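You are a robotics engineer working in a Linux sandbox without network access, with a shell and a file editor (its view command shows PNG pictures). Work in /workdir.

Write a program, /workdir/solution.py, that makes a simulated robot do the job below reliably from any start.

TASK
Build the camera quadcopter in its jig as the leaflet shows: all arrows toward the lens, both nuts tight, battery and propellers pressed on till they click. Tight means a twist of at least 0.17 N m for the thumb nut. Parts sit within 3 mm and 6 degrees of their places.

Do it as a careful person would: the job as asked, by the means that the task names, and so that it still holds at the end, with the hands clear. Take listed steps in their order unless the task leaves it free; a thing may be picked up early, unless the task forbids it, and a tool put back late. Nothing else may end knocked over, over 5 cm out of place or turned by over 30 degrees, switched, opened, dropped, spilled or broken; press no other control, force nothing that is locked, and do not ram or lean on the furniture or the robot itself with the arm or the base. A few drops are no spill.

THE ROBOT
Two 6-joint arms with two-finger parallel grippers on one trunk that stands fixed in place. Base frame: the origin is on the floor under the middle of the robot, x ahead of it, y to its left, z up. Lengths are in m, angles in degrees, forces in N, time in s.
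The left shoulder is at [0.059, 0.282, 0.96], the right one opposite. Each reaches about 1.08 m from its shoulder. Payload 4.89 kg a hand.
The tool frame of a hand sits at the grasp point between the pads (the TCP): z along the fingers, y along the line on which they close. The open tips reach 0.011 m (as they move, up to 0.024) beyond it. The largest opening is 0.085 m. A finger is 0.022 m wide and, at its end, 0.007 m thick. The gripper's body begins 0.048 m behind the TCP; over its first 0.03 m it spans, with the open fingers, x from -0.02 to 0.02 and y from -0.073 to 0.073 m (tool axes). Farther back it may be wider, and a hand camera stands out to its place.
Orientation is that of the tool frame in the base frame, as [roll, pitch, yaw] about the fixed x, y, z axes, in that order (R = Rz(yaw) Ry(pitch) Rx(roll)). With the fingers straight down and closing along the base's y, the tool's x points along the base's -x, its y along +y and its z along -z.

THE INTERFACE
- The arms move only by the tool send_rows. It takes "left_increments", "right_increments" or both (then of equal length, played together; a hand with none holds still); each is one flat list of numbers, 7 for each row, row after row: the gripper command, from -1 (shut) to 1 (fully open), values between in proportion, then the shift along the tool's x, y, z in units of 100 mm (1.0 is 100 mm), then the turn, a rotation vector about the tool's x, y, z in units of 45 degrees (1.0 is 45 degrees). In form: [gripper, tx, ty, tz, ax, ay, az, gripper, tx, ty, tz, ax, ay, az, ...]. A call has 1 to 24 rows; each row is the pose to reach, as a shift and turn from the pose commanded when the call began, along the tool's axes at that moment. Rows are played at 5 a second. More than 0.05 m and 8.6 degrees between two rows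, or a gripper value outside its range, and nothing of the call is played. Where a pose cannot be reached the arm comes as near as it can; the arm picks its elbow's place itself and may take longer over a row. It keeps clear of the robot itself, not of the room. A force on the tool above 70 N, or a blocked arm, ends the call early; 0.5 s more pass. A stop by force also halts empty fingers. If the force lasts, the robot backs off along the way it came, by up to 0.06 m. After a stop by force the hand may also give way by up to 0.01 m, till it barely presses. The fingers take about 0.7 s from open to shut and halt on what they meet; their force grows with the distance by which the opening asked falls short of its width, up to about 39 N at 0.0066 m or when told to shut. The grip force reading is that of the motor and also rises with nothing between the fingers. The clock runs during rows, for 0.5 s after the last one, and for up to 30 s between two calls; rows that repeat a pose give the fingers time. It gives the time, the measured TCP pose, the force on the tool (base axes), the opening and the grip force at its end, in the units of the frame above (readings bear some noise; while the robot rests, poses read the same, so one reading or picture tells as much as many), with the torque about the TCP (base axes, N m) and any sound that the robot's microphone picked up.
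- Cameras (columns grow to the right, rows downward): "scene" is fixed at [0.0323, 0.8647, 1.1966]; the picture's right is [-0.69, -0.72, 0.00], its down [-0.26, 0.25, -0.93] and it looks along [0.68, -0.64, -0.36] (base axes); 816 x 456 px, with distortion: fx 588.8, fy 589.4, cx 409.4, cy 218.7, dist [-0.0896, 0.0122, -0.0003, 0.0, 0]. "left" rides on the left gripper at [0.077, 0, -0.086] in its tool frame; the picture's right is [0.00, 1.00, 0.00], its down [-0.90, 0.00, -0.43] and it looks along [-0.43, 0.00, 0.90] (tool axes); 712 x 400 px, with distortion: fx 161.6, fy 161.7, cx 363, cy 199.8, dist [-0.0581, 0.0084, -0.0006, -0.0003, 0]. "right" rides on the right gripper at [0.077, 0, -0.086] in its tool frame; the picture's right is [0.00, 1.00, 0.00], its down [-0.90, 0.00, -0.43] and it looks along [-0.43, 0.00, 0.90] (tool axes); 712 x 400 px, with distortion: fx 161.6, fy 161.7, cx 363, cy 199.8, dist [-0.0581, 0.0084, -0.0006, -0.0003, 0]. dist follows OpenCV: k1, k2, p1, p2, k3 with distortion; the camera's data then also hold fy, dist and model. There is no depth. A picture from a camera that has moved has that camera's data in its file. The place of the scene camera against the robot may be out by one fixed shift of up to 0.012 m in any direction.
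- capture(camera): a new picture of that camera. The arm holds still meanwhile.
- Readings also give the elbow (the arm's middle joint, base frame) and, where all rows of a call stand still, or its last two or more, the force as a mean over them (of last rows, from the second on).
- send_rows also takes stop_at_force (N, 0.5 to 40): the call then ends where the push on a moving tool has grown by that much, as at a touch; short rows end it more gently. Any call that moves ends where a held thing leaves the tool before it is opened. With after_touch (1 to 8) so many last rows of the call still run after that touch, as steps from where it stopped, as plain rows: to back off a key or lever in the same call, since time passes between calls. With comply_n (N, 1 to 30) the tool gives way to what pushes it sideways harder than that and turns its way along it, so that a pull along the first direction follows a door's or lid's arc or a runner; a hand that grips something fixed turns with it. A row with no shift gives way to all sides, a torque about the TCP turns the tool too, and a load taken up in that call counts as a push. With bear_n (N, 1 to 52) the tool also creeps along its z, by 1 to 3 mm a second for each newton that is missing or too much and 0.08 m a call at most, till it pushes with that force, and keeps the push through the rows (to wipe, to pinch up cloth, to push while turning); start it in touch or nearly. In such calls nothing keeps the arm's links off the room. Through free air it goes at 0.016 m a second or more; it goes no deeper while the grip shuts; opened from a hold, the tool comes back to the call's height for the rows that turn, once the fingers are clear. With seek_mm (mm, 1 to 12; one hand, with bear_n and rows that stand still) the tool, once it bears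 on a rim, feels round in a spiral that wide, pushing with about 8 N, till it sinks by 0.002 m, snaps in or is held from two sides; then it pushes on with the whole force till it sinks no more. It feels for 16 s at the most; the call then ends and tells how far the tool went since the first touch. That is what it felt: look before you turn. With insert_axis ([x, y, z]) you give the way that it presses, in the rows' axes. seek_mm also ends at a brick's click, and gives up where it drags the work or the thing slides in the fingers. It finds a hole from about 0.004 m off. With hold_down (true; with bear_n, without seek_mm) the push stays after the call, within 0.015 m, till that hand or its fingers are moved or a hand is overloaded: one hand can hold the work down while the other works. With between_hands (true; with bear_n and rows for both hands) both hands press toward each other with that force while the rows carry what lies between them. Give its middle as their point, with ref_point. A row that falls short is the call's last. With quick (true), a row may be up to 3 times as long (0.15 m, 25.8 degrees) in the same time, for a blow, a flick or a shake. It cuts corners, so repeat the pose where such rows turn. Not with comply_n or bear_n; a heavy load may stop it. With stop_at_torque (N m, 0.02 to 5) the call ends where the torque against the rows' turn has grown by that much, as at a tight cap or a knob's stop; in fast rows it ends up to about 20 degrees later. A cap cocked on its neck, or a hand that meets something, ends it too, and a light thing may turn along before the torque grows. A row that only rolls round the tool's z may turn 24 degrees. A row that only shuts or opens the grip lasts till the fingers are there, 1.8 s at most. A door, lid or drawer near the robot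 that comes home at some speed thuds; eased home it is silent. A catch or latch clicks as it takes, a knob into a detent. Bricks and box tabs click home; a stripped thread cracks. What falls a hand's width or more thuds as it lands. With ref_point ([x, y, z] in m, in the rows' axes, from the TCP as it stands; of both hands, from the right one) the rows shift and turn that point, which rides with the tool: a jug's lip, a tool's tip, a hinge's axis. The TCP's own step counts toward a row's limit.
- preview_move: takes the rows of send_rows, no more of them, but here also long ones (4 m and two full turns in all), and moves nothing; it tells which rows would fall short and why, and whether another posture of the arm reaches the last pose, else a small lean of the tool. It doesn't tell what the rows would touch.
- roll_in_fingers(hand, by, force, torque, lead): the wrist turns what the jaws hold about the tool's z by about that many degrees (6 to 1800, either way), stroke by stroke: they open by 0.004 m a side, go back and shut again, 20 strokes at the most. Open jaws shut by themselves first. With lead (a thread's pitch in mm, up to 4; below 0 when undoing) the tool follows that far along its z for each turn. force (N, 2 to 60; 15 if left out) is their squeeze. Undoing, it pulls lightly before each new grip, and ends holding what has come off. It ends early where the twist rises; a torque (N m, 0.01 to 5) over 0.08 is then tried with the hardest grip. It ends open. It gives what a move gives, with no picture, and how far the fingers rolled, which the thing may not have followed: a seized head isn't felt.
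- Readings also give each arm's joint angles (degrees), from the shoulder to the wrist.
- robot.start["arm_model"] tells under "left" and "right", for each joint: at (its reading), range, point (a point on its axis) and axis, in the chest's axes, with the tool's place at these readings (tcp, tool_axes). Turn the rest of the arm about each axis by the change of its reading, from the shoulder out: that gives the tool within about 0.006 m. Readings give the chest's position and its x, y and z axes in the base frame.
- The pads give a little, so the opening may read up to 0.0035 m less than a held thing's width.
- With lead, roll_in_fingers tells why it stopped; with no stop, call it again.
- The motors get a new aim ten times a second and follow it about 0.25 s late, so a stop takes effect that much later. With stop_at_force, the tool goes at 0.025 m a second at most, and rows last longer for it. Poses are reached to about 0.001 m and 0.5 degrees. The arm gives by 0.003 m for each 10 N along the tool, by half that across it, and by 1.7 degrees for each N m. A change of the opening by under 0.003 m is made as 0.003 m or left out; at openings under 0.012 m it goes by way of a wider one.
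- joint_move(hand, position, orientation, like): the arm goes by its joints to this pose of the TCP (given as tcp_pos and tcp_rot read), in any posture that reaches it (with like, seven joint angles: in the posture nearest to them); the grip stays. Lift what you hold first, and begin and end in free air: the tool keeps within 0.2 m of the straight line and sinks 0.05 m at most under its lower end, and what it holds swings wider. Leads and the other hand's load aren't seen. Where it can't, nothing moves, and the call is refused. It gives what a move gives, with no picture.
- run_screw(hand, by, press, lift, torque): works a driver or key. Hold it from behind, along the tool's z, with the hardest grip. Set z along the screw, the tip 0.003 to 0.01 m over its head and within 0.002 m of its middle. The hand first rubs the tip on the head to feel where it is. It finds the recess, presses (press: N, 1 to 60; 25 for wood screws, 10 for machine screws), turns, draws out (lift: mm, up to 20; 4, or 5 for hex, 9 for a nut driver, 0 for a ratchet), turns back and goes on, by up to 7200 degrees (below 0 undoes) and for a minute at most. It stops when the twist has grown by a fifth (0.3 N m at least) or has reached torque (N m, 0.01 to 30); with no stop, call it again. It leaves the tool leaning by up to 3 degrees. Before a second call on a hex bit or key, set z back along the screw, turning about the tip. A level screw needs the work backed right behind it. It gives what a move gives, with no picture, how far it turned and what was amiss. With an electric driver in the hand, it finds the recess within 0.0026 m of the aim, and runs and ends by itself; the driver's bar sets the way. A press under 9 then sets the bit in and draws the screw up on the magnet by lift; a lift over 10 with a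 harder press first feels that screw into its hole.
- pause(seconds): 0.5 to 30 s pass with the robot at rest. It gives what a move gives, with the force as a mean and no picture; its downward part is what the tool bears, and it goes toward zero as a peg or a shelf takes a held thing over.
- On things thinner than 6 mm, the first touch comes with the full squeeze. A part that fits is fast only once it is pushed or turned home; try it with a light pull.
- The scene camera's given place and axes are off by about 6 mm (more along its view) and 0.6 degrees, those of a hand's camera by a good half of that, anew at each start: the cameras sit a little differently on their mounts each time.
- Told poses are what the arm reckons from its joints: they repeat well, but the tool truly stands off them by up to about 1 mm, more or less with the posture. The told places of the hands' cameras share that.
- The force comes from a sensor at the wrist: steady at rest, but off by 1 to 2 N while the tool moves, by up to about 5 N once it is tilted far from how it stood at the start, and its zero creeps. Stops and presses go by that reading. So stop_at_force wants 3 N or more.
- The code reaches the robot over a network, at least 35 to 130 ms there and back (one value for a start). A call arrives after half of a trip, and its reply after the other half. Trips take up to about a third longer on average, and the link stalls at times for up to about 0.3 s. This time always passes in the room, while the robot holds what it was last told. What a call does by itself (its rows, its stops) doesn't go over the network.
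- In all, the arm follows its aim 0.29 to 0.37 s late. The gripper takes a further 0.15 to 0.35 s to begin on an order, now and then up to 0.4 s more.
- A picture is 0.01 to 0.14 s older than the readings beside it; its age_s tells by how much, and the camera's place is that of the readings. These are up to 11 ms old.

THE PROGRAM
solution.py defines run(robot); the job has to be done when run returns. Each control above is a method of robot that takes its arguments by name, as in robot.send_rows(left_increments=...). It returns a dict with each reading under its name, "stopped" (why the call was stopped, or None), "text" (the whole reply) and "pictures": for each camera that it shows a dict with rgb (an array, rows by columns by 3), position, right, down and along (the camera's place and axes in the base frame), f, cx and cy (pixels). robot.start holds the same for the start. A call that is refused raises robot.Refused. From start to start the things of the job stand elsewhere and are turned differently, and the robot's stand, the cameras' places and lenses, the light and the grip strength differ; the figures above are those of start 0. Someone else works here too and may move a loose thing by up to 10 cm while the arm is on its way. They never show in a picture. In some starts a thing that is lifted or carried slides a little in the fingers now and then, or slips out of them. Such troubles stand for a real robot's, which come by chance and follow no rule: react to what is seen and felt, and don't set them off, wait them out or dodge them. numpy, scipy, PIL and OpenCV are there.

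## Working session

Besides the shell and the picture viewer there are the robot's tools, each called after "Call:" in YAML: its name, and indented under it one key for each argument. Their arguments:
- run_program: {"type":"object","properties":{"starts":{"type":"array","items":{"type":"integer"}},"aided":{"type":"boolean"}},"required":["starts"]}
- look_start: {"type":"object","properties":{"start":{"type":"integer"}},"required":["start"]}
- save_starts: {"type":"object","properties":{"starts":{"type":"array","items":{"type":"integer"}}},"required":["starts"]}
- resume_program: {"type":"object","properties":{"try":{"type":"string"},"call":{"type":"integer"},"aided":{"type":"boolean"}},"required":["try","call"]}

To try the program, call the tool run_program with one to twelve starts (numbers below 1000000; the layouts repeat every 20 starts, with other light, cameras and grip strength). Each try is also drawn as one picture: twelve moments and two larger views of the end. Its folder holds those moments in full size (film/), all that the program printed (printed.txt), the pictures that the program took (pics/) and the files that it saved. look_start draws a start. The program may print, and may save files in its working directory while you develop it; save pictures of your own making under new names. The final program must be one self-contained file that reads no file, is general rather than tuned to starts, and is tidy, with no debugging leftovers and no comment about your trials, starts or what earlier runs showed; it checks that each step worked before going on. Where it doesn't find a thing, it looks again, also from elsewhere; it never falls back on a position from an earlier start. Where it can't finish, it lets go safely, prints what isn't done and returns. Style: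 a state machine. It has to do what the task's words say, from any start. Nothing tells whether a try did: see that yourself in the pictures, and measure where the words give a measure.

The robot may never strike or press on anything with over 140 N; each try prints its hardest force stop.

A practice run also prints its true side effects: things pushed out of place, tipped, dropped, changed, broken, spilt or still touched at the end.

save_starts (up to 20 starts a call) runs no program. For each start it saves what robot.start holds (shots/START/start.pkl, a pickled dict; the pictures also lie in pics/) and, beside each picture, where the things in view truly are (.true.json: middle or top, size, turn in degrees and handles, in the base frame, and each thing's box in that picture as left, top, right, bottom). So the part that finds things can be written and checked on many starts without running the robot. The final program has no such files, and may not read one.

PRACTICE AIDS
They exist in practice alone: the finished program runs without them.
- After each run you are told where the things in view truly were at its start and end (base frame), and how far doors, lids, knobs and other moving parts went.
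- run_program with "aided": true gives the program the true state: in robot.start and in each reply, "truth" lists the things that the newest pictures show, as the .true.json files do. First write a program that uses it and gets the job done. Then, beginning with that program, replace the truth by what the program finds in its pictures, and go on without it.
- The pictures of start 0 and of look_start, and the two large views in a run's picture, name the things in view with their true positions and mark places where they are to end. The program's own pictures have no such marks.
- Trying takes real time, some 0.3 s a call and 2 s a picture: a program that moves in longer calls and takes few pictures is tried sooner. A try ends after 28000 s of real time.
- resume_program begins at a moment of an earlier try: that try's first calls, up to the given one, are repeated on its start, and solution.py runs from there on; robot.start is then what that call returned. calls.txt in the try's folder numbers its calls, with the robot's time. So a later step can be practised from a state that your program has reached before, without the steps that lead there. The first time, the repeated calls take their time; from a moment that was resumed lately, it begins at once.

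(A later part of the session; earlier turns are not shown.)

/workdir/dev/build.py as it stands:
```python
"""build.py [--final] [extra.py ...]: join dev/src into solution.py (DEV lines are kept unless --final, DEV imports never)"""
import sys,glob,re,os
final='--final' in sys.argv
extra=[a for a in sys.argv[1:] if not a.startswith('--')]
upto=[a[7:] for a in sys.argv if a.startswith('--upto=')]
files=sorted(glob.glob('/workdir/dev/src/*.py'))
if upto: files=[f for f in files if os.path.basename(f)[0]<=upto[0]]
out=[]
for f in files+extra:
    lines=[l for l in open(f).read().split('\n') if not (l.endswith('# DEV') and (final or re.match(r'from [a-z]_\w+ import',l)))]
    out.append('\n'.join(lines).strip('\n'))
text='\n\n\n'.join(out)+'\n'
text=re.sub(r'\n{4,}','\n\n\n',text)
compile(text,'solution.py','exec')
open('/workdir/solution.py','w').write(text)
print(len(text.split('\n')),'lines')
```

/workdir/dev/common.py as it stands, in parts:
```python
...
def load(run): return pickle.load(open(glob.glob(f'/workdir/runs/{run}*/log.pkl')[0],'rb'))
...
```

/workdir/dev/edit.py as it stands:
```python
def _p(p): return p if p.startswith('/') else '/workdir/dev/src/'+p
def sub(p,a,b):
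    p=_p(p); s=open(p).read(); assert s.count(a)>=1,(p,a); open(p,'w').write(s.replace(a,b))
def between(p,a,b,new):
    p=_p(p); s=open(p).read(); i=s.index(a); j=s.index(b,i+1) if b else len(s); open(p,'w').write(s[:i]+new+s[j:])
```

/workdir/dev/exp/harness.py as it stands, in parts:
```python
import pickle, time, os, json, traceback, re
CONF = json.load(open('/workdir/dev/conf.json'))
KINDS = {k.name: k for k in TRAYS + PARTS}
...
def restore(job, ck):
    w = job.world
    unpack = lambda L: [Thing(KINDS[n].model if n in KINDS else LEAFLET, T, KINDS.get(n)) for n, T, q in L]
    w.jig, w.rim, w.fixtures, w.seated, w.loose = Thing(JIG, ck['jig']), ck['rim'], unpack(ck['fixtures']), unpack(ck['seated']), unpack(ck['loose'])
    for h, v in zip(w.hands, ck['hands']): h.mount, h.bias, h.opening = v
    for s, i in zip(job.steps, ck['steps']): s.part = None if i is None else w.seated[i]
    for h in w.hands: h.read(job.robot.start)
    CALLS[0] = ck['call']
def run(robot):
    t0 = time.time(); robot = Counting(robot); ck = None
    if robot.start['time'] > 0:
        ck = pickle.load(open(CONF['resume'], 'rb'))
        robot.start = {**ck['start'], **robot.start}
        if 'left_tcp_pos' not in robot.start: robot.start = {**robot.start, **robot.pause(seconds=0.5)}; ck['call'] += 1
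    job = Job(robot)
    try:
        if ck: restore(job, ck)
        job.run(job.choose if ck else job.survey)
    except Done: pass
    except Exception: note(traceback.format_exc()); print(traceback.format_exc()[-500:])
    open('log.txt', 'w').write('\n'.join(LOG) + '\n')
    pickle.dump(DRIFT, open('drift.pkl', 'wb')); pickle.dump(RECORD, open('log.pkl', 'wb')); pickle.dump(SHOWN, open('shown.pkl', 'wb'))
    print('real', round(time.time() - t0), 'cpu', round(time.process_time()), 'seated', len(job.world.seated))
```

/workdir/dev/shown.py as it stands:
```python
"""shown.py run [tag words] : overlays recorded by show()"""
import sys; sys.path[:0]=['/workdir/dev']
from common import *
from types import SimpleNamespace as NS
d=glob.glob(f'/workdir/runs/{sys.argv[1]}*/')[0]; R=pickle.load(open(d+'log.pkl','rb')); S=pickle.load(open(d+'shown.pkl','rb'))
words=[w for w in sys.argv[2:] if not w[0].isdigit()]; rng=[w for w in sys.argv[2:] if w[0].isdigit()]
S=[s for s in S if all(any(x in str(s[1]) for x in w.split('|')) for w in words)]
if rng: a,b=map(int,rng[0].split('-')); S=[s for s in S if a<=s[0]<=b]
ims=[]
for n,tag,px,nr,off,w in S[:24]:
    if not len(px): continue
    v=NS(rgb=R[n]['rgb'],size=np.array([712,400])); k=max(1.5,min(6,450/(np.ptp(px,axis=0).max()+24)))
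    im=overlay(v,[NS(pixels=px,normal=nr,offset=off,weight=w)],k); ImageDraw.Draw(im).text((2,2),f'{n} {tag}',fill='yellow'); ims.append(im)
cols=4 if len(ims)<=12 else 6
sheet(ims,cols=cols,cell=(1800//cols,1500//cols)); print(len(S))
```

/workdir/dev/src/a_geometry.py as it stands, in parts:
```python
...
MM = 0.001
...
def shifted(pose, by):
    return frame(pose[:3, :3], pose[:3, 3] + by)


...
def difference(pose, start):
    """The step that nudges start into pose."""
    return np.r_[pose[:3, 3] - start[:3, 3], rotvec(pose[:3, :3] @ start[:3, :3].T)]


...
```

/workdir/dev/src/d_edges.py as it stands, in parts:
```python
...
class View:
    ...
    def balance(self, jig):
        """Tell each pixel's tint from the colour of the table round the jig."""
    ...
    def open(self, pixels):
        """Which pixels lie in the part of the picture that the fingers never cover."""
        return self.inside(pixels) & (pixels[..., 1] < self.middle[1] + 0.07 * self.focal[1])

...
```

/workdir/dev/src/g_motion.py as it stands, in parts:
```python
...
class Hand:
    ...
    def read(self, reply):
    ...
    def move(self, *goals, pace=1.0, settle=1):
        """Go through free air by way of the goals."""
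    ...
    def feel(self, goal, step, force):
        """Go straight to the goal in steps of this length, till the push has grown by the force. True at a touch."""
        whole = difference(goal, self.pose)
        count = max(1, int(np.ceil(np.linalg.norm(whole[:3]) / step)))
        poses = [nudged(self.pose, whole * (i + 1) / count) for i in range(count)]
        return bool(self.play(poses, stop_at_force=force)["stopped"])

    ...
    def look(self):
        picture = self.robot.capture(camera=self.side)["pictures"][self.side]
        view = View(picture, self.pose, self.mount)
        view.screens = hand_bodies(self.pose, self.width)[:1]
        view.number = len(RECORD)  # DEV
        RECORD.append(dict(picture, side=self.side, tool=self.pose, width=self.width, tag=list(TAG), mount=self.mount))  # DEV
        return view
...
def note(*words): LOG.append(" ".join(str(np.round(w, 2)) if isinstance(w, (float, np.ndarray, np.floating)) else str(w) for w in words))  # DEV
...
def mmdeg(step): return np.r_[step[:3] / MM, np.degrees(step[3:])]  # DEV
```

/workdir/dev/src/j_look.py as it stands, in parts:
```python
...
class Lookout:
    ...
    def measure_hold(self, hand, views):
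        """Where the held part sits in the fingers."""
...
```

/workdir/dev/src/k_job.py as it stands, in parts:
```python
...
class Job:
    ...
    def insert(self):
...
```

```bash
cd /workdir && grep -v '^== \(inspect\|take\|aim\|release\|verify\)' runs/009_start68/log.txt | cut -c1-250 | sed -n 231,330p; python - <<'E'
import pickle,numpy as np
np.set_printoptions(precision=2,suppress=True)
for s in (63,68):
    D=pickle.load(open(f'/workdir/runs/009_start{s}/drift.pkl','rb'))
    a=np.array([d[1] for d in D]); b=np.array([d[2] for d in D])
    print(len(D),'meas-tracked cmd rms',np.sqrt((a**2).mean(0)),'median',np.median(abs(a),0),'\n meas-goal rms',np.sqrt((b**2).mean(0)),np.median(abs(b),0))
    for d in D[60:72]: print(d[0],d[1],d[2])
E
sed -n 325,335p runs/009_start68/calls.txt | cut -c1-300; sed -n 372,380p runs/009_start68/calls.txt | cut -c1-300
```

```text
== choose t=684/877 call=383 cpu=40
CHECKPOINT 383 seated 14
choose orange propeller left 0.32 0 [0.82 0.23 0.75]
inspect orange propeller 2 [0.76] [-1.61  1.47  0.   -0.   -0.    0.13] 0.0
down False [ 0.08 -0.45 -0.79 -0.07  0.31  0.13] [-0.3  0.6  0.8]
shut 13.3 14.0 [-0.3  0.6  1. ] 39.3 [ 0.18 -0.45 -0.89 -0.07  0.31  0.13]
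hold [-1.62 -0.07 -1.08  0.18 -2.06 -0.93] 0.69
seat [0.21 0.61 0.06 0.03 0.   0.49] 0.54
== insert t=897/880 call=396 cpu=40
above [-0.08  0.14 15.99 -0.24  0.12  0.36] [0.3 0.8 0.5]
felt [ 0.52  0.24 -0.91 -0.1  -0.02 -0.14] [-0.3  0.9  4. ] 
   > 399 send_rows {'stop_at_force': 6} stopped in row 7 (left hand): F
pushed 6 [ 0.52 -0.16 -1.71  0.39  0.04 -0.16] [-0.3  0.9  1.1]
   > 400 send_rows {'stop_at_force': 8} stopped in row 9 (left hand): F
pushed 8 [ 0.22  0.04 -1.51  0.05  0.26 -0.16] [0.2 0.7 1.5]
pushed 10 [ 0.02 -0.06 -1.81  0.1  -0.38  0.26] [0.1 2.3 9. ]
verify [-1.53 -1.09 -0.24  1.56  1.23  0.58] 0.72
== choose t=915/880 call=407 cpu=40
CHECKPOINT 407 seated 15
choose green propeller left 0.33 0 [0.82 0.46 0.75]
inspect green propeller 2 [0.81] [ 0.74 -0.28 -1.24  0.19 -0.44 -0.13] 0.94
down False [ 0.83 -0.01  0.18 -0.03 -0.01 -0.02] [-0.1  0.3  1.2]
shut 13.6 14.0 [-0.2  0.2  1.2] 40.0 [ 0.73  0.09  0.08 -0.07 -0.1  -0.02]
hold [-0.32 -0.1  -0.18 -0.19  0.62  0.21] 0.69
seat [ 2.25  2.94 -0.66 -0.    0.01  2.52] 0.72
== insert t=932/880 call=419 cpu=41
above [-0.27  0.24 16.36  0.3  -0.11 -0.14] [0.2 0.3 0.8]
   > 421 send_rows {'stop_at_force': 4} stopped in row 13 (left hand): F
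felt [ 0.43 -0.46 -0.04  0.09 -0.19 -0.04] [-0.2  0.6  1.7] 
   > 422 send_rows {'stop_at_force': 6} stopped in row 9 (left hand): F
pushed 6 [ 0.53 -0.46 -0.04 -0.06 -0.06 -0.04] [-0.3  0.2  2.1]
   > 423 send_rows {'stop_at_force': 8} stopped in row 12 (left hand): F
pushed 8 [ 0.13 -0.06 -0.04 -0.13 -0.13 -0.04] [0.  0.  1.7]
   > 424 send_rows {'stop_at_force': 10} stopped in row 12 (left hand): F
pushed 10 [ 0.03 -0.06  0.06 -0.14  0.15 -0.04] [0.4 0.2 1.3]
verify [-0.59  0.86  0.08  1.49 -1.56 -0.69] 0.62
== choose t=951/880 call=430 cpu=41
CHECKPOINT 430 seated 16
choose orange propeller left 0.38 0 [0.81 0.56 0.75]
inspect orange propeller 2 [0.73] [-0.8  -0.79 -0.   -0.    0.   -0.1 ] 0.0
down False [-0.27 -0.03  0.41 -0.08  0.21 -0.23] [-0.3  0.2  0.8]
shut 13.6 14.0 [0.1 0.6 1. ] 39.3 [-0.27 -0.03  0.41 -0.08  0.21  0.27]
hold [-0.76 -0.1  -0.35  0.38 -0.35 -0.44] 0.72
seat [-0.43  0.21 -0.28 -0.02 -0.   -0.83] 0.68
== insert t=968/880 call=442 cpu=41
above [ 0.37  0.18 15.24 -0.15  0.05  0.04] [0.1 0.7 0.7]
felt [ 0.47  0.08  0.14 -0.08 -0.02  0.04] [-0.1  0.8  4.4] 
   > 445 send_rows {'stop_at_force': 6} stopped in row 7 (left hand): F
pushed 6 [ 0.47 -0.12  0.04 -0.08 -0.02  0.04] [-0.2  0.8  2. ]
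   > 446 send_rows {'stop_at_force': 8} stopped in row 10 (left hand): F
pushed 8 [ 0.17 -0.12  0.04 -0.08 -0.02  0.04] [0.5 0.9 1.9]
   > 447 send_rows {'stop_at_force': 10} stopped in row 11 (left hand): F
pushed 10 [ 0.07  0.48  0.04 -0.08 -0.02  0.04] [0.1 0.9 2.6]
verify [-0.67  0.3  -0.57  0.29 -0.17  0.15] 0.72
== choose t=986/880 call=453 cpu=42
CHECKPOINT 453 seated 17
choose green propeller left 0.96 0 [0.82 0.3  0.75]
inspect green propeller 3 [0.79] [ 0.95  0.04  1.1  -0.6   0.24  0.24] 12.13
down False [ 0.39 -0.1   0.15 -0.17  0.    0.19] [0.2 0.8 1. ]
shut 13.6 14.0 [0.5 0.7 0.6] 39.7 [ 0.39 -0.3   0.05  0.27  0.23  0.1 ]
hold [ 0.07 -0.18  0.2  -0.08 -0.72  2.31] 0.73
seat [-0.14  0.23  0.19 -0.02 -0.   -1.01] 0.55
== insert t=1003/880 call=467 cpu=42
above [-0.07 -0.02 15.93 -0.02  0.15  0.08] [0.  0.4 0.8]
   > 469 send_rows {'stop_at_force': 4} stopped in row 13 (left hand): F
felt [ 0.23 -0.32  0.53 -0.09  0.08  0.08] [0.4 0.3 1.8] 
   > 470 send_rows {'stop_at_force': 6} stopped in row 7 (left hand): F
pushed 6 [ 0.33 -0.42  0.53 -0.09  0.08  0.08] [0.5 0.1 1.8]
   > 471 send_rows {'stop_at_force': 8} stopped in row 9 (left hand): F
pushed 8 [ 0.53 -0.52  0.53 -0.09  0.08  0.08] [0.5 0.3 1.7]
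   > 472 send_rows {'stop_at_force': 10} stopped in row 11 (left hand): F
pushed 10 [ 0.53 -0.42  0.43  0.12 -0.27  0.07] [0.  0.6 1.6]
verify [ 0.68  0.67 -0.5  -1.48  1.44 -0.13] 0.64
== choose t=1021/880 call=478 cpu=42
CHECKPOINT 478 seated 18
263 meas-tracked cmd rms [0.9  0.55 0.92 0.19 0.18 0.19] median [0.53 0.35 0.5  0.12 0.1  0.1 ] 
 meas-goal rms [0.62 0.42 0.55 0.16 0.15 0.15] [0.26 0.25 0.28 0.08 0.08 0.08]
left [-0.64  0.11  0.49  0.02 -0.19  0.09] [ 1.02 -0.14  0.17 -0.22 -0.18  0.3 ]
left [-1.22 -0.05  0.71  0.24 -0.01  0.2 ] [-0.65 -0.13  0.28  0.22  0.18  0.11]
left [-0.36  0.53  0.59  0.03 -0.08  0.41] [ 0.85  0.47 -0.12 -0.21 -0.08  0.21]
left [-0.36  0.63  0.59  0.02 -0.18 -0.09] [ 0.    0.1   0.   -0.01 -0.1  -0.5 ]
left [-1.55  0.23  0.19  0.03 -0.08 -0.09] [-1.1  -0.4  -0.4   0.01  0.1   0.  ]
left [-0.35  0.07  0.53 -0.11 -0.23 -0.11] [ 1.47  0.09  0.18 -0.14 -0.14 -0.02]
left [-0.31 -0.3   0.26  0.1  -0.15 -0.13] [ 0.12 -0.39 -0.32  0.21  0.07 -0.02]
left [-1.17  0.3   0.05  0.17 -0.34  0.04] [-0.87  0.59 -0.21  0.07 -0.18  0.18]
left [ 0.02  0.32  0.21 -0.   -0.   -0.  ] [0.02 0.32 0.21 0.   0.   0.  ]
left [ 0.5   0.17  0.07  0.   -0.   -0.  ] [ 0.48 -0.15 -0.14  0.    0.    0.  ]
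left [-0.48 -0.38 -0.13  0.   -0.   -0.  ] [-0.98 -0.55 -0.2   0.    0.    0.  ]
left [ 0.57  0.58  0.05  0.23  0.17 -0.05] [ 1.05  0.96  0.18  0.23  0.17 -0.05]
268 meas-tracked cmd rms [0.94 0.65 1.64 0.18 0.23 0.2 ] median [0.48 0.4  0.5  0.1  0.14 0.1 ] 
 meas-goal rms [0.59 0.46 0.67 0.15 0.16 0.15] [0.28 0.26 0.32 0.09 0.09 0.07]
left [-0.66  0.24 -0.84 -0.05 -0.13  0.06] [ 0.22  0.33  0.34 -0.17  0.15  0.03]
left [-0.63  0.03 -0.72 -0.08 -0.35  0.18] [ 0.01 -0.18  0.15 -0.02 -0.22  0.12]
left [ 0.16 -0.39 -1.07 -0.28 -0.11 -0.2 ] [ 0.61 -0.38 -0.35 -0.2   0.25 -0.38]
left [ 0.06 -0.29 -1.07 -0.28 -0.11 -0.2 ] [-0.1  0.1  0.   0.   0.   0. ]
left [-0.3  -0.15 -0.87  0.07 -0.19 -0.2 ] [-0.3   0.    0.2   0.35 -0.08 -0.  ]
left [-0.17 -0.   -0.38  0.   -0.12  0.15] [ 0.1   0.82 -0.15 -0.07  0.07  0.35]
left [-0.2  -0.49 -0.24 -0.07 -0.05 -0.  ] [-0.01 -0.6   0.05 -0.07  0.07 -0.15]
left [-0.13 -0.23 -0.15  0.   -0.25 -0.  ] [ 0.07  0.26  0.1   0.07 -0.2  -0.  ]
left [ 0.09 -0.57  0.11  0.   -0.    0.  ] [ 0.09 -0.57  0.11  0.    0.    0.  ]
left [-0.07 -0.2   0.37  0.    0.    0.  ] [-0.17  0.37  0.26  0.    0.    0.  ]
left [-0.36 -0.25  0.12  0.21  0.07  0.02] [-0.28 -0.05 -0.25  0.21  0.07  0.02]
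left [-0.37 -0.31  0.9   0.2   0.29  0.  ] [ 0.19 -0.38 -0.45 -0.01  0.22 -0.02]
325 541.8 s capture
326 543.3 s send_rows
327 545.5 s send_rows
328 610.1 s roll_in_fingers
329 673.4 s roll_in_fingers
330 674.9 s send_rows
331 676.0 s send_rows
332 677.3 s send_rows
333 677.3 s capture
334 678.6 s send_rows
335 678.7 s capture
372 860.0 s capture
373 861.5 s send_rows
374 863.1 s send_rows
375 865.5 s send_rows
376 868.5 s send_rows
377 871.4 s send_rows
378 872.9 s send_rows
379 874.0 s send_rows
380 875.5 s send_rows
```

```bash
cd /workdir && cat > dev/exp/x2.py <<'E'
def pre(job):
    hand = job.world.hands[1]; z0 = hand.pose[2, 3]
    for i in range(3):
        r = hand.read(job.robot.roll_in_fingers(hand=hand.side, by=720, lead=1, torque=0.25))
        note('rolled', (hand.pose[2, 3] - z0) / MM, hand.width / MM, hand.force, r['stopped'], {k: v for k, v in r.items() if not re.match('left|right|chest|text|pict', k)})
        if i == 0: note(r['text'])
        if r['stopped']: break
    hand.opening = hand.width
    hand.move(shifted(hand.pose, 0.03 * Z))
def experiment(job, goal):
    hand, kind = job.hand, job.step.kind
    left = lambda: mmdeg(difference(hand.pose, goal))
    for f in (10, 15, 22, 32):
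        hand.feel(shifted(hand.pose, -(f * 0.3 + 5) * MM * Z), 1 * MM, f); r = hand.reply
        note('pushed', f, left(), hand.force, {k: v for k, v in r.items() if not re.match('left|right|chest|text|pict', k)})
    v = [hand.look().balance(job.world.jig.pose)]
    job.lookout.measure_hold(hand, v)
    hand.feel(shifted(hand.pose, 4 * MM * Z), 0.5 * MM, 3); note('pulled', left(), hand.force)
    hand.feel(shifted(goal, -4 * MM * Z), 1 * MM, 4); note('back', left(), hand.force)
E
python - <<'E'
import sys; sys.path.insert(0,'/workdir/dev')
from edit import *
sub('/workdir/dev/exp/harness.py',"        if ck: restore(job, ck)\n","        if ck: restore(job, ck)\n        if 'pre' in globals(): pre(job)\n")
E
echo '{"stop":16,"resume":"/workdir/runs/009_start68/ck359.pkl"}' > dev/conf.json; python dev/build.py dev/exp/harness.py dev/exp/x2.py
```

```text
1699 lines
```

Call:
resume_program:
  try: "009_start68"
  call: 353

```text
start 68: the program ran to its end; ended at 1009 s after 85 calls; force stops 0; side effects: none; picture: runs/010_start68/film.png
truly, at the start (base frame, m): motor arm middle [0.648, 0.296, 0.762], turned -76.0 degrees; motor arm middle [0.545, 0.284, 0.762], turned 4.0 degrees; motor arm middle [0.583, 0.426, 0.762], turned 88.0 degrees; motor arm middle [0.507, 0.128, 0.762], turned 112.0 degrees; clamp plate middle [0.479, -0.088, 0.752], turned -176.0 degrees; speed controller middle [0.811, 0.09, 0.744], turned 64.0 degrees; flight controller middle [0.814, -0.282, 0.744], turned 107.0 degrees; flight camera middle [0.865, -0.066, 0.751], turned 166.0 degrees; spacer sleeve middle [0.474, 0.043, 0.753], turned 117.0 degrees; spacer sleeve middle [0.648, -0.22, 0.753], turned 57.0 degrees; top deck middle [0.714, -0.149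, 0.758], turned -92.0 degrees; green propeller middle [0.82, 0.464, 0.754], turned -20.0 degrees; orange propeller middle [0.822, 0.23, 0.746], turned 172.0 degrees; green propeller middle [0.817, 0.303, 0.753], turned 173.0 degrees; orange propeller middle [0.81, 0.562, 0.746], turned 45.0 degrees; thumb nut middle [0.647, -0.286, 0.747], turned -100.0 degrees
truly, at the end (base frame, m): motor arm middle [0.73, 0.052, 0.78], turned -44.0 degrees; motor arm middle [0.632, 0.051, 0.78], turned -135.0 degrees; motor arm middle [0.632, 0.149, 0.78], turned 134.0 degrees; motor arm middle [0.729, 0.149, 0.78], turned 45.0 degrees; clamp plate middle [0.669, 0.1, 0.78], turned -89.0 degrees; speed controller middle [0.681, 0.1, 0.776], turned -90.0 degrees; flight controller middle [0.68, 0.1, 0.785], turned -89.0 degrees; top deck middle [0.671, 0.1, 0.803], turned -89.0 degrees; green propeller middle [0.759, 0.024, 0.794], turned -42.0 degrees; orange propeller middle [0.603, 0.023, 0.795], turned -137.0 degrees; green propeller middle [0.817, 0.303, 0.753], turned 173.0 degrees; orange propeller middle [0.81, 0.562, 0.746], turned 45.0 degrees; thumb nut middle [0.724, 0.1, 0.808], turned 46.0 degrees; yellow battery middle [0.681, 0.1, 0.814], turned 91.0 degrees; plate rest middle [0.715, -0.102, 0.746], turned -92.0 degrees; frame plate middle [0.668, 0.1, 0.783], turned -90.0 degrees
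real 276 cpu 4 seated 16
```

```bash
cd /workdir; cut -c1-420 runs/010_start68/log.txt | grep -v '^== \(inspect\|take\|aim\|release\|verify\)'
```

```text
   > 360 roll_in_fingers {'hand': 'right', 'by': 720, 'lead': 1, 'torque': 0.25} fingers rolled: 326.0 | strokes: 4 | stopped: the twist at the wrist rose to the torque asked for
rolled -0.8 36.0 [-0.4  1.   0.5] the twist at the wrist rose to the torque asked for {'stopped': 'the twist at the wrist rose to the torque asked for', 'time': 869.8, 'fingers rolled': 326.0, 'strokes': 4}
time: 869.8
left_tcp_pos: [0.421, 0.6194, 1.0207]
left_tcp_rot: [179.7, -0.2, -132.0]
left_contact_force: [-0.2, 0.6, 0.5]
left_mean force: [-0.1, 0.67, 0.48]
left_moment: [-0.08, -0.03, 0.01]
left_width: 0.0299
left_gripper_force: 0.0
left_joint angles: [-47.7, -11.4, 0.0, 118.2, 106.6, 90.3, 0.3]
left_elbow: [0.009, 0.353, 1.3772]
right_tcp_pos: [0.6357, 0.0995, 0.8322]
right_tcp_rot: [179.9, 0.8, 88.7]
right_contact_force: [-0.4, 1.0, 0.5]
right_mean force: [-0.45, 1.0, 0.61]
right_moment: [-0.14, -0.04, 0.0]
right_width: 0.036
right_gripper_force: 0.0
right_joint angles: [32.3, 47.5, 0.0, 68.5, 115.7, 90.8, 123.6]
right_elbow: [0.321, -0.2462, 1.2471]
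chest position: [-0.0001, 0.0001, 0.96]
chest axes: [[1.0, 0.0, 0.0], [0.0, 1.0, 0.0], [0.0, 0.0, 1.0]]
fingers rolled: 326.0
strokes: 4
stopped: the twist at the wrist rose to the torque asked for
== choose t=832/871 call=361 cpu=1
CHECKPOINT 361 seated 13
choose battery right 0.48 0 [ 0.75 -0.31  0.75]
inspect battery 2 [0.6] [-0.81 -0.29  0.    0.    0.    0.37] 0.0
down False [ 0.06 -0.11 -0.18 -0.32 -0.17  0.07] [0.1 1.2 0.9]
shut 29.9 29.2 [-0.1  1.1  1.1] 39.7 [-0.04 -0.11 -0.18 -0.32 -0.17  0.07]
hold [ 1.37 -0.06  1.14  0.25  1.53 -0.46] 0.61
seat [ 0.33 -0.14  0.7   0.18  0.04  1.27] 0.61
== insert t=832/894 call=374 cpu=3
above [ 0.94 -0.28 10.65 -0.14  0.08  0.24] [-0.6  1.2 -0.1]
   > 376 send_rows {'stop_at_force': 4} stopped in row 7 (right hand): F
felt [ 0.24 -0.08  5.35 -0.14 -0.02  0.24] [-0.2  0.8  1.4] 
   > 377 send_rows {'stop_at_force': 10} stopped in row 8 (right hand): F
pushed 10 [ 0.24  0.02  5.25 -0.24 -0.12 -0.26] [-0.4  0.8  2.7] {'stopped': "stopped in row 8 (right hand): the force on the tool changed by as much as was asked; the commanded pose now lies on the row's line, as far along as the tool got", 'time': 899.4, 'stopped in row 8 (right hand)': "the force on the tool changed by as much as was asked; the commanded pose now lies on the row's line, as far along as the tool go
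   > 378 send_rows {'stop_at_force': 15} stopped in row 10 (right hand): F
pushed 15 [ 0.44  0.32  4.65 -0.04 -0.52 -0.16] [-0.9  1.   2.6] {'stopped': "stopped in row 10 (right hand): the force on the tool changed by as much as was asked; the commanded pose now lies on the row's line, as far along as the tool got", 'time': 902.0, 'stopped in row 10 (right hand)': "the force on the tool changed by as much as was asked; the commanded pose now lies on the row's line, as far along as the tool 
pushed 22 [ 0.44  0.32  3.45 -0.24 -0.72 -0.26] [-6.6 -0.4 21.3] {'stopped': None, 'time': 905.1}
pushed 32 [ 1.64  0.42 -1.85 -0.04 -0.72 -0.16] [-5.6 -3.1 36.7] {'stopped': None, 'time': 908.8}
hold [ 1.33  0.23 -0.31  0.05  6.46 -0.16] 0.36
pulled [ 1.64  0.52 -1.75 -0.04 -0.72 -0.06] [-4.4 -2.9 30.2]
   > 383 send_rows {'stop_at_force': 4} stopped in row 3 (right hand): F
back [ 1.64  0.52 -1.65 -0.04 -0.52 -0.06] [-3.  -0.8  1.7]
verify [ 2.76  0.72  1.97  1.04 -5.12  0.17] 0.61
== choose t=832/919 call=389 cpu=3
CHECKPOINT 389 seated 14
choose orange propeller left 0.32 0 [0.82 0.23 0.75]
inspect orange propeller 2 [0.74] [-1.7   1.46  0.   -0.    0.    0.12] 0.0
down False [-0.13 -0.14 -0.39 -0.11 -0.09 -0.35] [0.5 0.8 1. ]
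shut 13.6 14.0 [0.2 0.6 0.8] 39.6 [-0.13 -0.14 -0.39 -0.11 -0.09 -0.35]
hold [-1.7  -0.07 -1.1   0.34 -1.34 -1.21] 0.68
seat [ 1.18  0.94  0.15  0.02 -0.01  0.07] 0.58
== insert t=940/923 call=402 cpu=4
above [-0.23 -0.23 15.62  0.05 -0.11 -0.35] [-0.2  0.6  0.8]
felt [ 0.87  0.47 -1.38  0.12 -0.04  0.15] [-0.7  0.5  3.5] 
   > 405 send_rows {'stop_at_force': 10} stopped in row 7 (left hand): F
pushed 10 [ 0.87  0.37 -1.78 -0.02 -0.18  0.25] [0.1 0.7 1.8] {'stopped': "stopped in row 7 (left hand): the force on the tool changed by as much as was asked; the commanded pose now lies on the row's line, as far along as the tool got", 'time': 946.8, 'stopped in row 7 (left hand)': "the force on the tool changed by as much as was asked; the commanded pose now lies on the row's line, as far along as the tool got"}
   > 406 send_rows {'stop_at_force': 15} stopped in row 9 (left hand): F
pushed 15 [ 1.07  0.27 -1.88 -0.09 -0.25  0.25] [-0.1  0.7  2. ] {'stopped': "stopped in row 9 (left hand): the force on the tool changed by as much as was asked; the commanded pose now lies on the row's line, as far along as the tool got", 'time': 949.1, 'stopped in row 9 (left hand)': "the force on the tool changed by as much as was asked; the commanded pose now lies on the row's line, as far along as the tool got"
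   > 407 send_rows {'stop_at_force': 22} stopped in row 12 (left hand): F
pushed 22 [ 1.17  0.27 -1.88 -0.09 -0.25  0.25] [0.4 0.2 1.6] {'stopped': "stopped in row 12 (left hand): the force on the tool changed by as much as was asked; the commanded pose now lies on the row's line, as far along as the tool got", 'time': 952.3, 'stopped in row 12 (left hand)': "the force on the tool changed by as much as was asked; the commanded pose now lies on the row's line, as far along as the tool got"}
   > 408 send_rows {'stop_at_force': 32} stopped in row 15 (left hand): F
pushed 32 [ 1.27  0.37 -1.88 -0.08  0.04  0.15] [-1.2  0.8  4.7] {'stopped': "stopped in row 15 (left hand): the force on the tool changed by as much as was asked; the commanded pose now lies on the row's line, as far along as the tool got", 'time': 956.0, 'stopped in row 15 (left hand)': "the force on the tool changed by as much as was asked; the commanded pose now lies on the row's line, as far along as the tool go
hold [ 0.92 -0.1  -0.29  0.24 -1.95 -0.18] 0.58
pulled [ 0.77  0.67  1.12 -0.01  0.1   0.15] [0.4 0.5 0.1]
back [ 0.37  0.47 -2.18 -0.02 -0.04  0.15] [1.2 0.4 3.7]
verify [-0.52 -1.09 -0.3   1.53  1.3   0.59] 0.7
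== choose t=966/923 call=417 cpu=4
CHECKPOINT 417 seated 15
choose green propeller left 0.33 0 [0.82 0.46 0.75]
inspect green propeller 2 [0.85] [ 0.83 -0.42 -1.02  0.18 -0.18 -0.1 ] 0.69
down False [ 0.91  0.02  0.45  0.07 -0.08  0.35] [-0.5  0.1  0.8]
shut 13.6 14.0 [0.1 0.3 1.1] 39.7 [ 0.11 -0.38  0.45  0.07 -0.08  0.35]
hold [-0.24 -0.09 -0.12  0.12  0.38  0.34] 0.71
seat [ 1.05  1.92 -0.36 -0.    0.    1.1 ] 0.67
== insert t=983/923 call=429 cpu=4
above [-0.22 -0.53 15.08 -0.03  0.14 -0.25] [0.1 0.4 1.2]
   > 431 send_rows {'stop_at_force': 4} stopped in row 6 (left hand): F
felt [ 0.28 -0.23 11.08 -0.03  0.14 -0.25] [0.3 0.7 0.3] 
pushed 10 [ 0.58 -0.33  3.88 -0.03  0.14 -0.25] [-0.4  0.4  0.9] {'stopped': None, 'time': 988.9}
pushed 15 [ 0.48 -0.53 -0.42  0.04 -0.08 -0.25] [-1.4  1.2 10.2] {'stopped': None, 'time': 991.6}
   > 434 send_rows {'stop_at_force': 22} heard: snap
pushed 22 [ 0.88 -1.13 -4.22 -0.09 -0.36 -0.15] [-2.7  2.3 24.5] {'stopped': None, 'time': 994.6, 'heard': 'snap'}
pushed 32 [ 0.88 -1.13 -4.32 -0.1  -0.22 -0.15] [-8.9  5.7 51.6] {'stopped': None, 'time': 998.3}
hold [-2.05 -0.12 -0.19 -0.25 -0.8   0.35] 0.44
pulled [ 0.98 -1.13 -4.32 -0.1  -0.22 -0.15] [-7.   5.1 46. ]
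   > 438 send_rows {'stop_at_force': 4} stopped in row 2 (left hand): F
back [ 1.18 -1.03 -4.32 -0.17 -0.01 -0.05] [-1.2 -0.5  3.6]
verify [ 0.39  0.14 -1.87  0.67 -1.19 -0.51] 0.64
== choose t=1008/923 call=444 cpu=4
CHECKPOINT 444 seated 16
```

```bash
cd /workdir && python dev/shown.py 010_start68 && python - <<'E'
import pickle
R=pickle.load(open('/workdir/runs/010_start68/log.pkl','rb'))
for i,r in enumerate(R): print(i,r['tag'],end='; ')
E
cat dev/common.py | head -60
```

```text
24
0 ['inspect', 'battery']; 1 ['inspect', 'battery']; 2 ['aim', 'battery']; 3 ['aim', 'battery']; 4 ['insert', 'battery']; 5 ['verify', 'battery']; 6 ['verify', 'battery']; 7 ['inspect', 'orange propeller']; 8 ['inspect', 'orange propeller']; 9 ['aim', 'orange propeller']; 10 ['aim', 'orange propeller']; 11 ['insert', 'orange propeller']; 12 ['verify', 'orange propeller']; 13 ['verify', 'orange propeller']; 14 ['inspect', 'green propeller']; 15 ['inspect', 'green propeller']; 16 ['aim', 'green propeller']; 17 ['aim', 'green propeller']; 18 ['insert', 'green propeller']; 19 ['verify', 'green propeller']; 20 ['verify', 'green propeller']; import sys,pickle,glob,json,time; sys.path[:0]=['/workdir/dev','/workdir/dev/src']
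from d_edges import *
from PIL import Image, ImageDraw
np.set_printoptions(precision=3,suppress=True,linewidth=200)
def load(run): return pickle.load(open(glob.glob(f'/workdir/runs/{run}*/log.pkl')[0],'rb'))
def mkview(c,mount=np.eye(4)):
    tool=c['tool'] if 'tool' in c else frame(c['tR'],c['tp'])
    v=View(c,tool,mount); v.screens=[(hand_shape(int(round(min(c['width'],.085)/MM))),tool)]; v.c=c; v.side=c['side']; return v
def gam(a,g=.7): return Image.fromarray((255*(np.clip(a,0,255)/255)**g).astype('u1'))
def sheet(ims,path='/tmp/a.png',cols=3,cell=(600,500)):
    rows=(len(ims)+cols-1)//cols
    W=Image.new('RGB',(cols*cell[0],rows*cell[1]))
    for i,im in enumerate(ims):
        k=min(cell[0]/im.width,cell[1]/im.height)
        if k<1: im=im.resize((int(im.width*k),int(im.height*k)),Image.LANCZOS)
        W.paste(im,((i%cols)*cell[0],(i//cols)*cell[1]))
    W.save(path)
def overlay(view,outs,s=5,box=None,pad=12,gamma=0.7):
    px=np.vstack([o.pixels for o in outs])
    if box is None:
        if not len(px): return Image.new('RGB',(10,10))
        lo=np.maximum(px.min(0)-pad,0).astype(int);hi=np.minimum(px.max(0)+pad,view.size).astype(int)
    else: lo,hi=np.array(box[:2]),np.array(box[2:])
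    im=gam(view.rgb[lo[1]:hi[1],lo[0]:hi[0]],gamma).resize(tuple(((hi-lo)*s).astype(int)),Image.BICUBIC)
    d=ImageDraw.Draw(im)
    for o in outs:
        for p,n,f,w in zip(o.pixels,o.normal,o.offset,o.weight):
            a=(p-lo+.5)*s;b=(p+n*f-lo+.5)*s
            if w>0.1: d.line([*a,*b],fill='red')
            d.rectangle([a[0]-.5,a[1]-.5,a[0]+.5,a[1]+.5],fill='cyan' if w>0.1 else 'magenta')
    return im
def crop(view,point,half=.05,s=4,gamma=.7):
    p=view.project(np.array(point)[None])[0]; r=max(8,int(half*161.6/np.linalg.norm(point-view.eye)))
    im=gam(view.rgb,gamma).crop((int(p[0]-r),int(p[1]-r),int(p[0]+r),int(p[1]+r)))
    return im.resize((int(2*r*s),)*2,Image.BICUBIC)
def euler(T): return np.r_[T[:3,3]*1000,Rotation.from_matrix(T[:3,:3]).as_euler('xyz',degrees=True)].round(2)
def survey(run,tags=('calib','survey')):
    d=glob.glob(f'/workdir/runs/{run}*/')[0]; info=pickle.load(open(d+'info.pkl','rb'))
    V=[mkview(c,info[c['side']][1]) for c in load(run) if c['tag'][0] in tags]
    return V,info['left'][0]
def truth(layout):
    out=[]
    for f in glob.glob(f'/workdir/shots/{layout%20}/pics/*.true.json'):
        for t in json.load(open(f))['things']:
            if not any(t['name']==u['name'] and t['centre']==u['centre'] for u in out): out.append(t)
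    return out
def orth(v,T,xr,yr,z,s):
    xs=np.arange(xr[0],xr[1],1/s); ys=np.arange(yr[1],yr[0],-1/s)
    P=apply(T,np.stack([*np.meshgrid(xs,ys),np.full((len(ys),len(xs)),z)],-1)*MM)
    return cv2.remap(v.rgb,v.project(P).astype('f4'),None,cv2.INTER_CUBIC),P
def ticks(im,xr,yr,s,step):
    d=ImageDraw.Draw(im)
    for x in range(int(np.ceil(xr[0]/step))*step,int(xr[1]),step):
        d.text(((x-xr[0])*s+2,0),str(x),fill='yellow')
        for y in range(int(np.ceil(yr[0]/step))*step,int(yr[1]),step):
            u,v=(x-xr[0])*s,(yr[1]-y)*s
            d.line([u-2,v,u+2,v],fill='cyan');d.line([u,v-2,u,v+2],fill='cyan')
    for y in range(int(np.ceil(yr[0]/step))*step,int(yr[1]),step): d.text((0,(yr[1]-y)*s-10),str(y),fill='yellow')
    return im
def mosaic(V,T,xr,yr,z,s):
```

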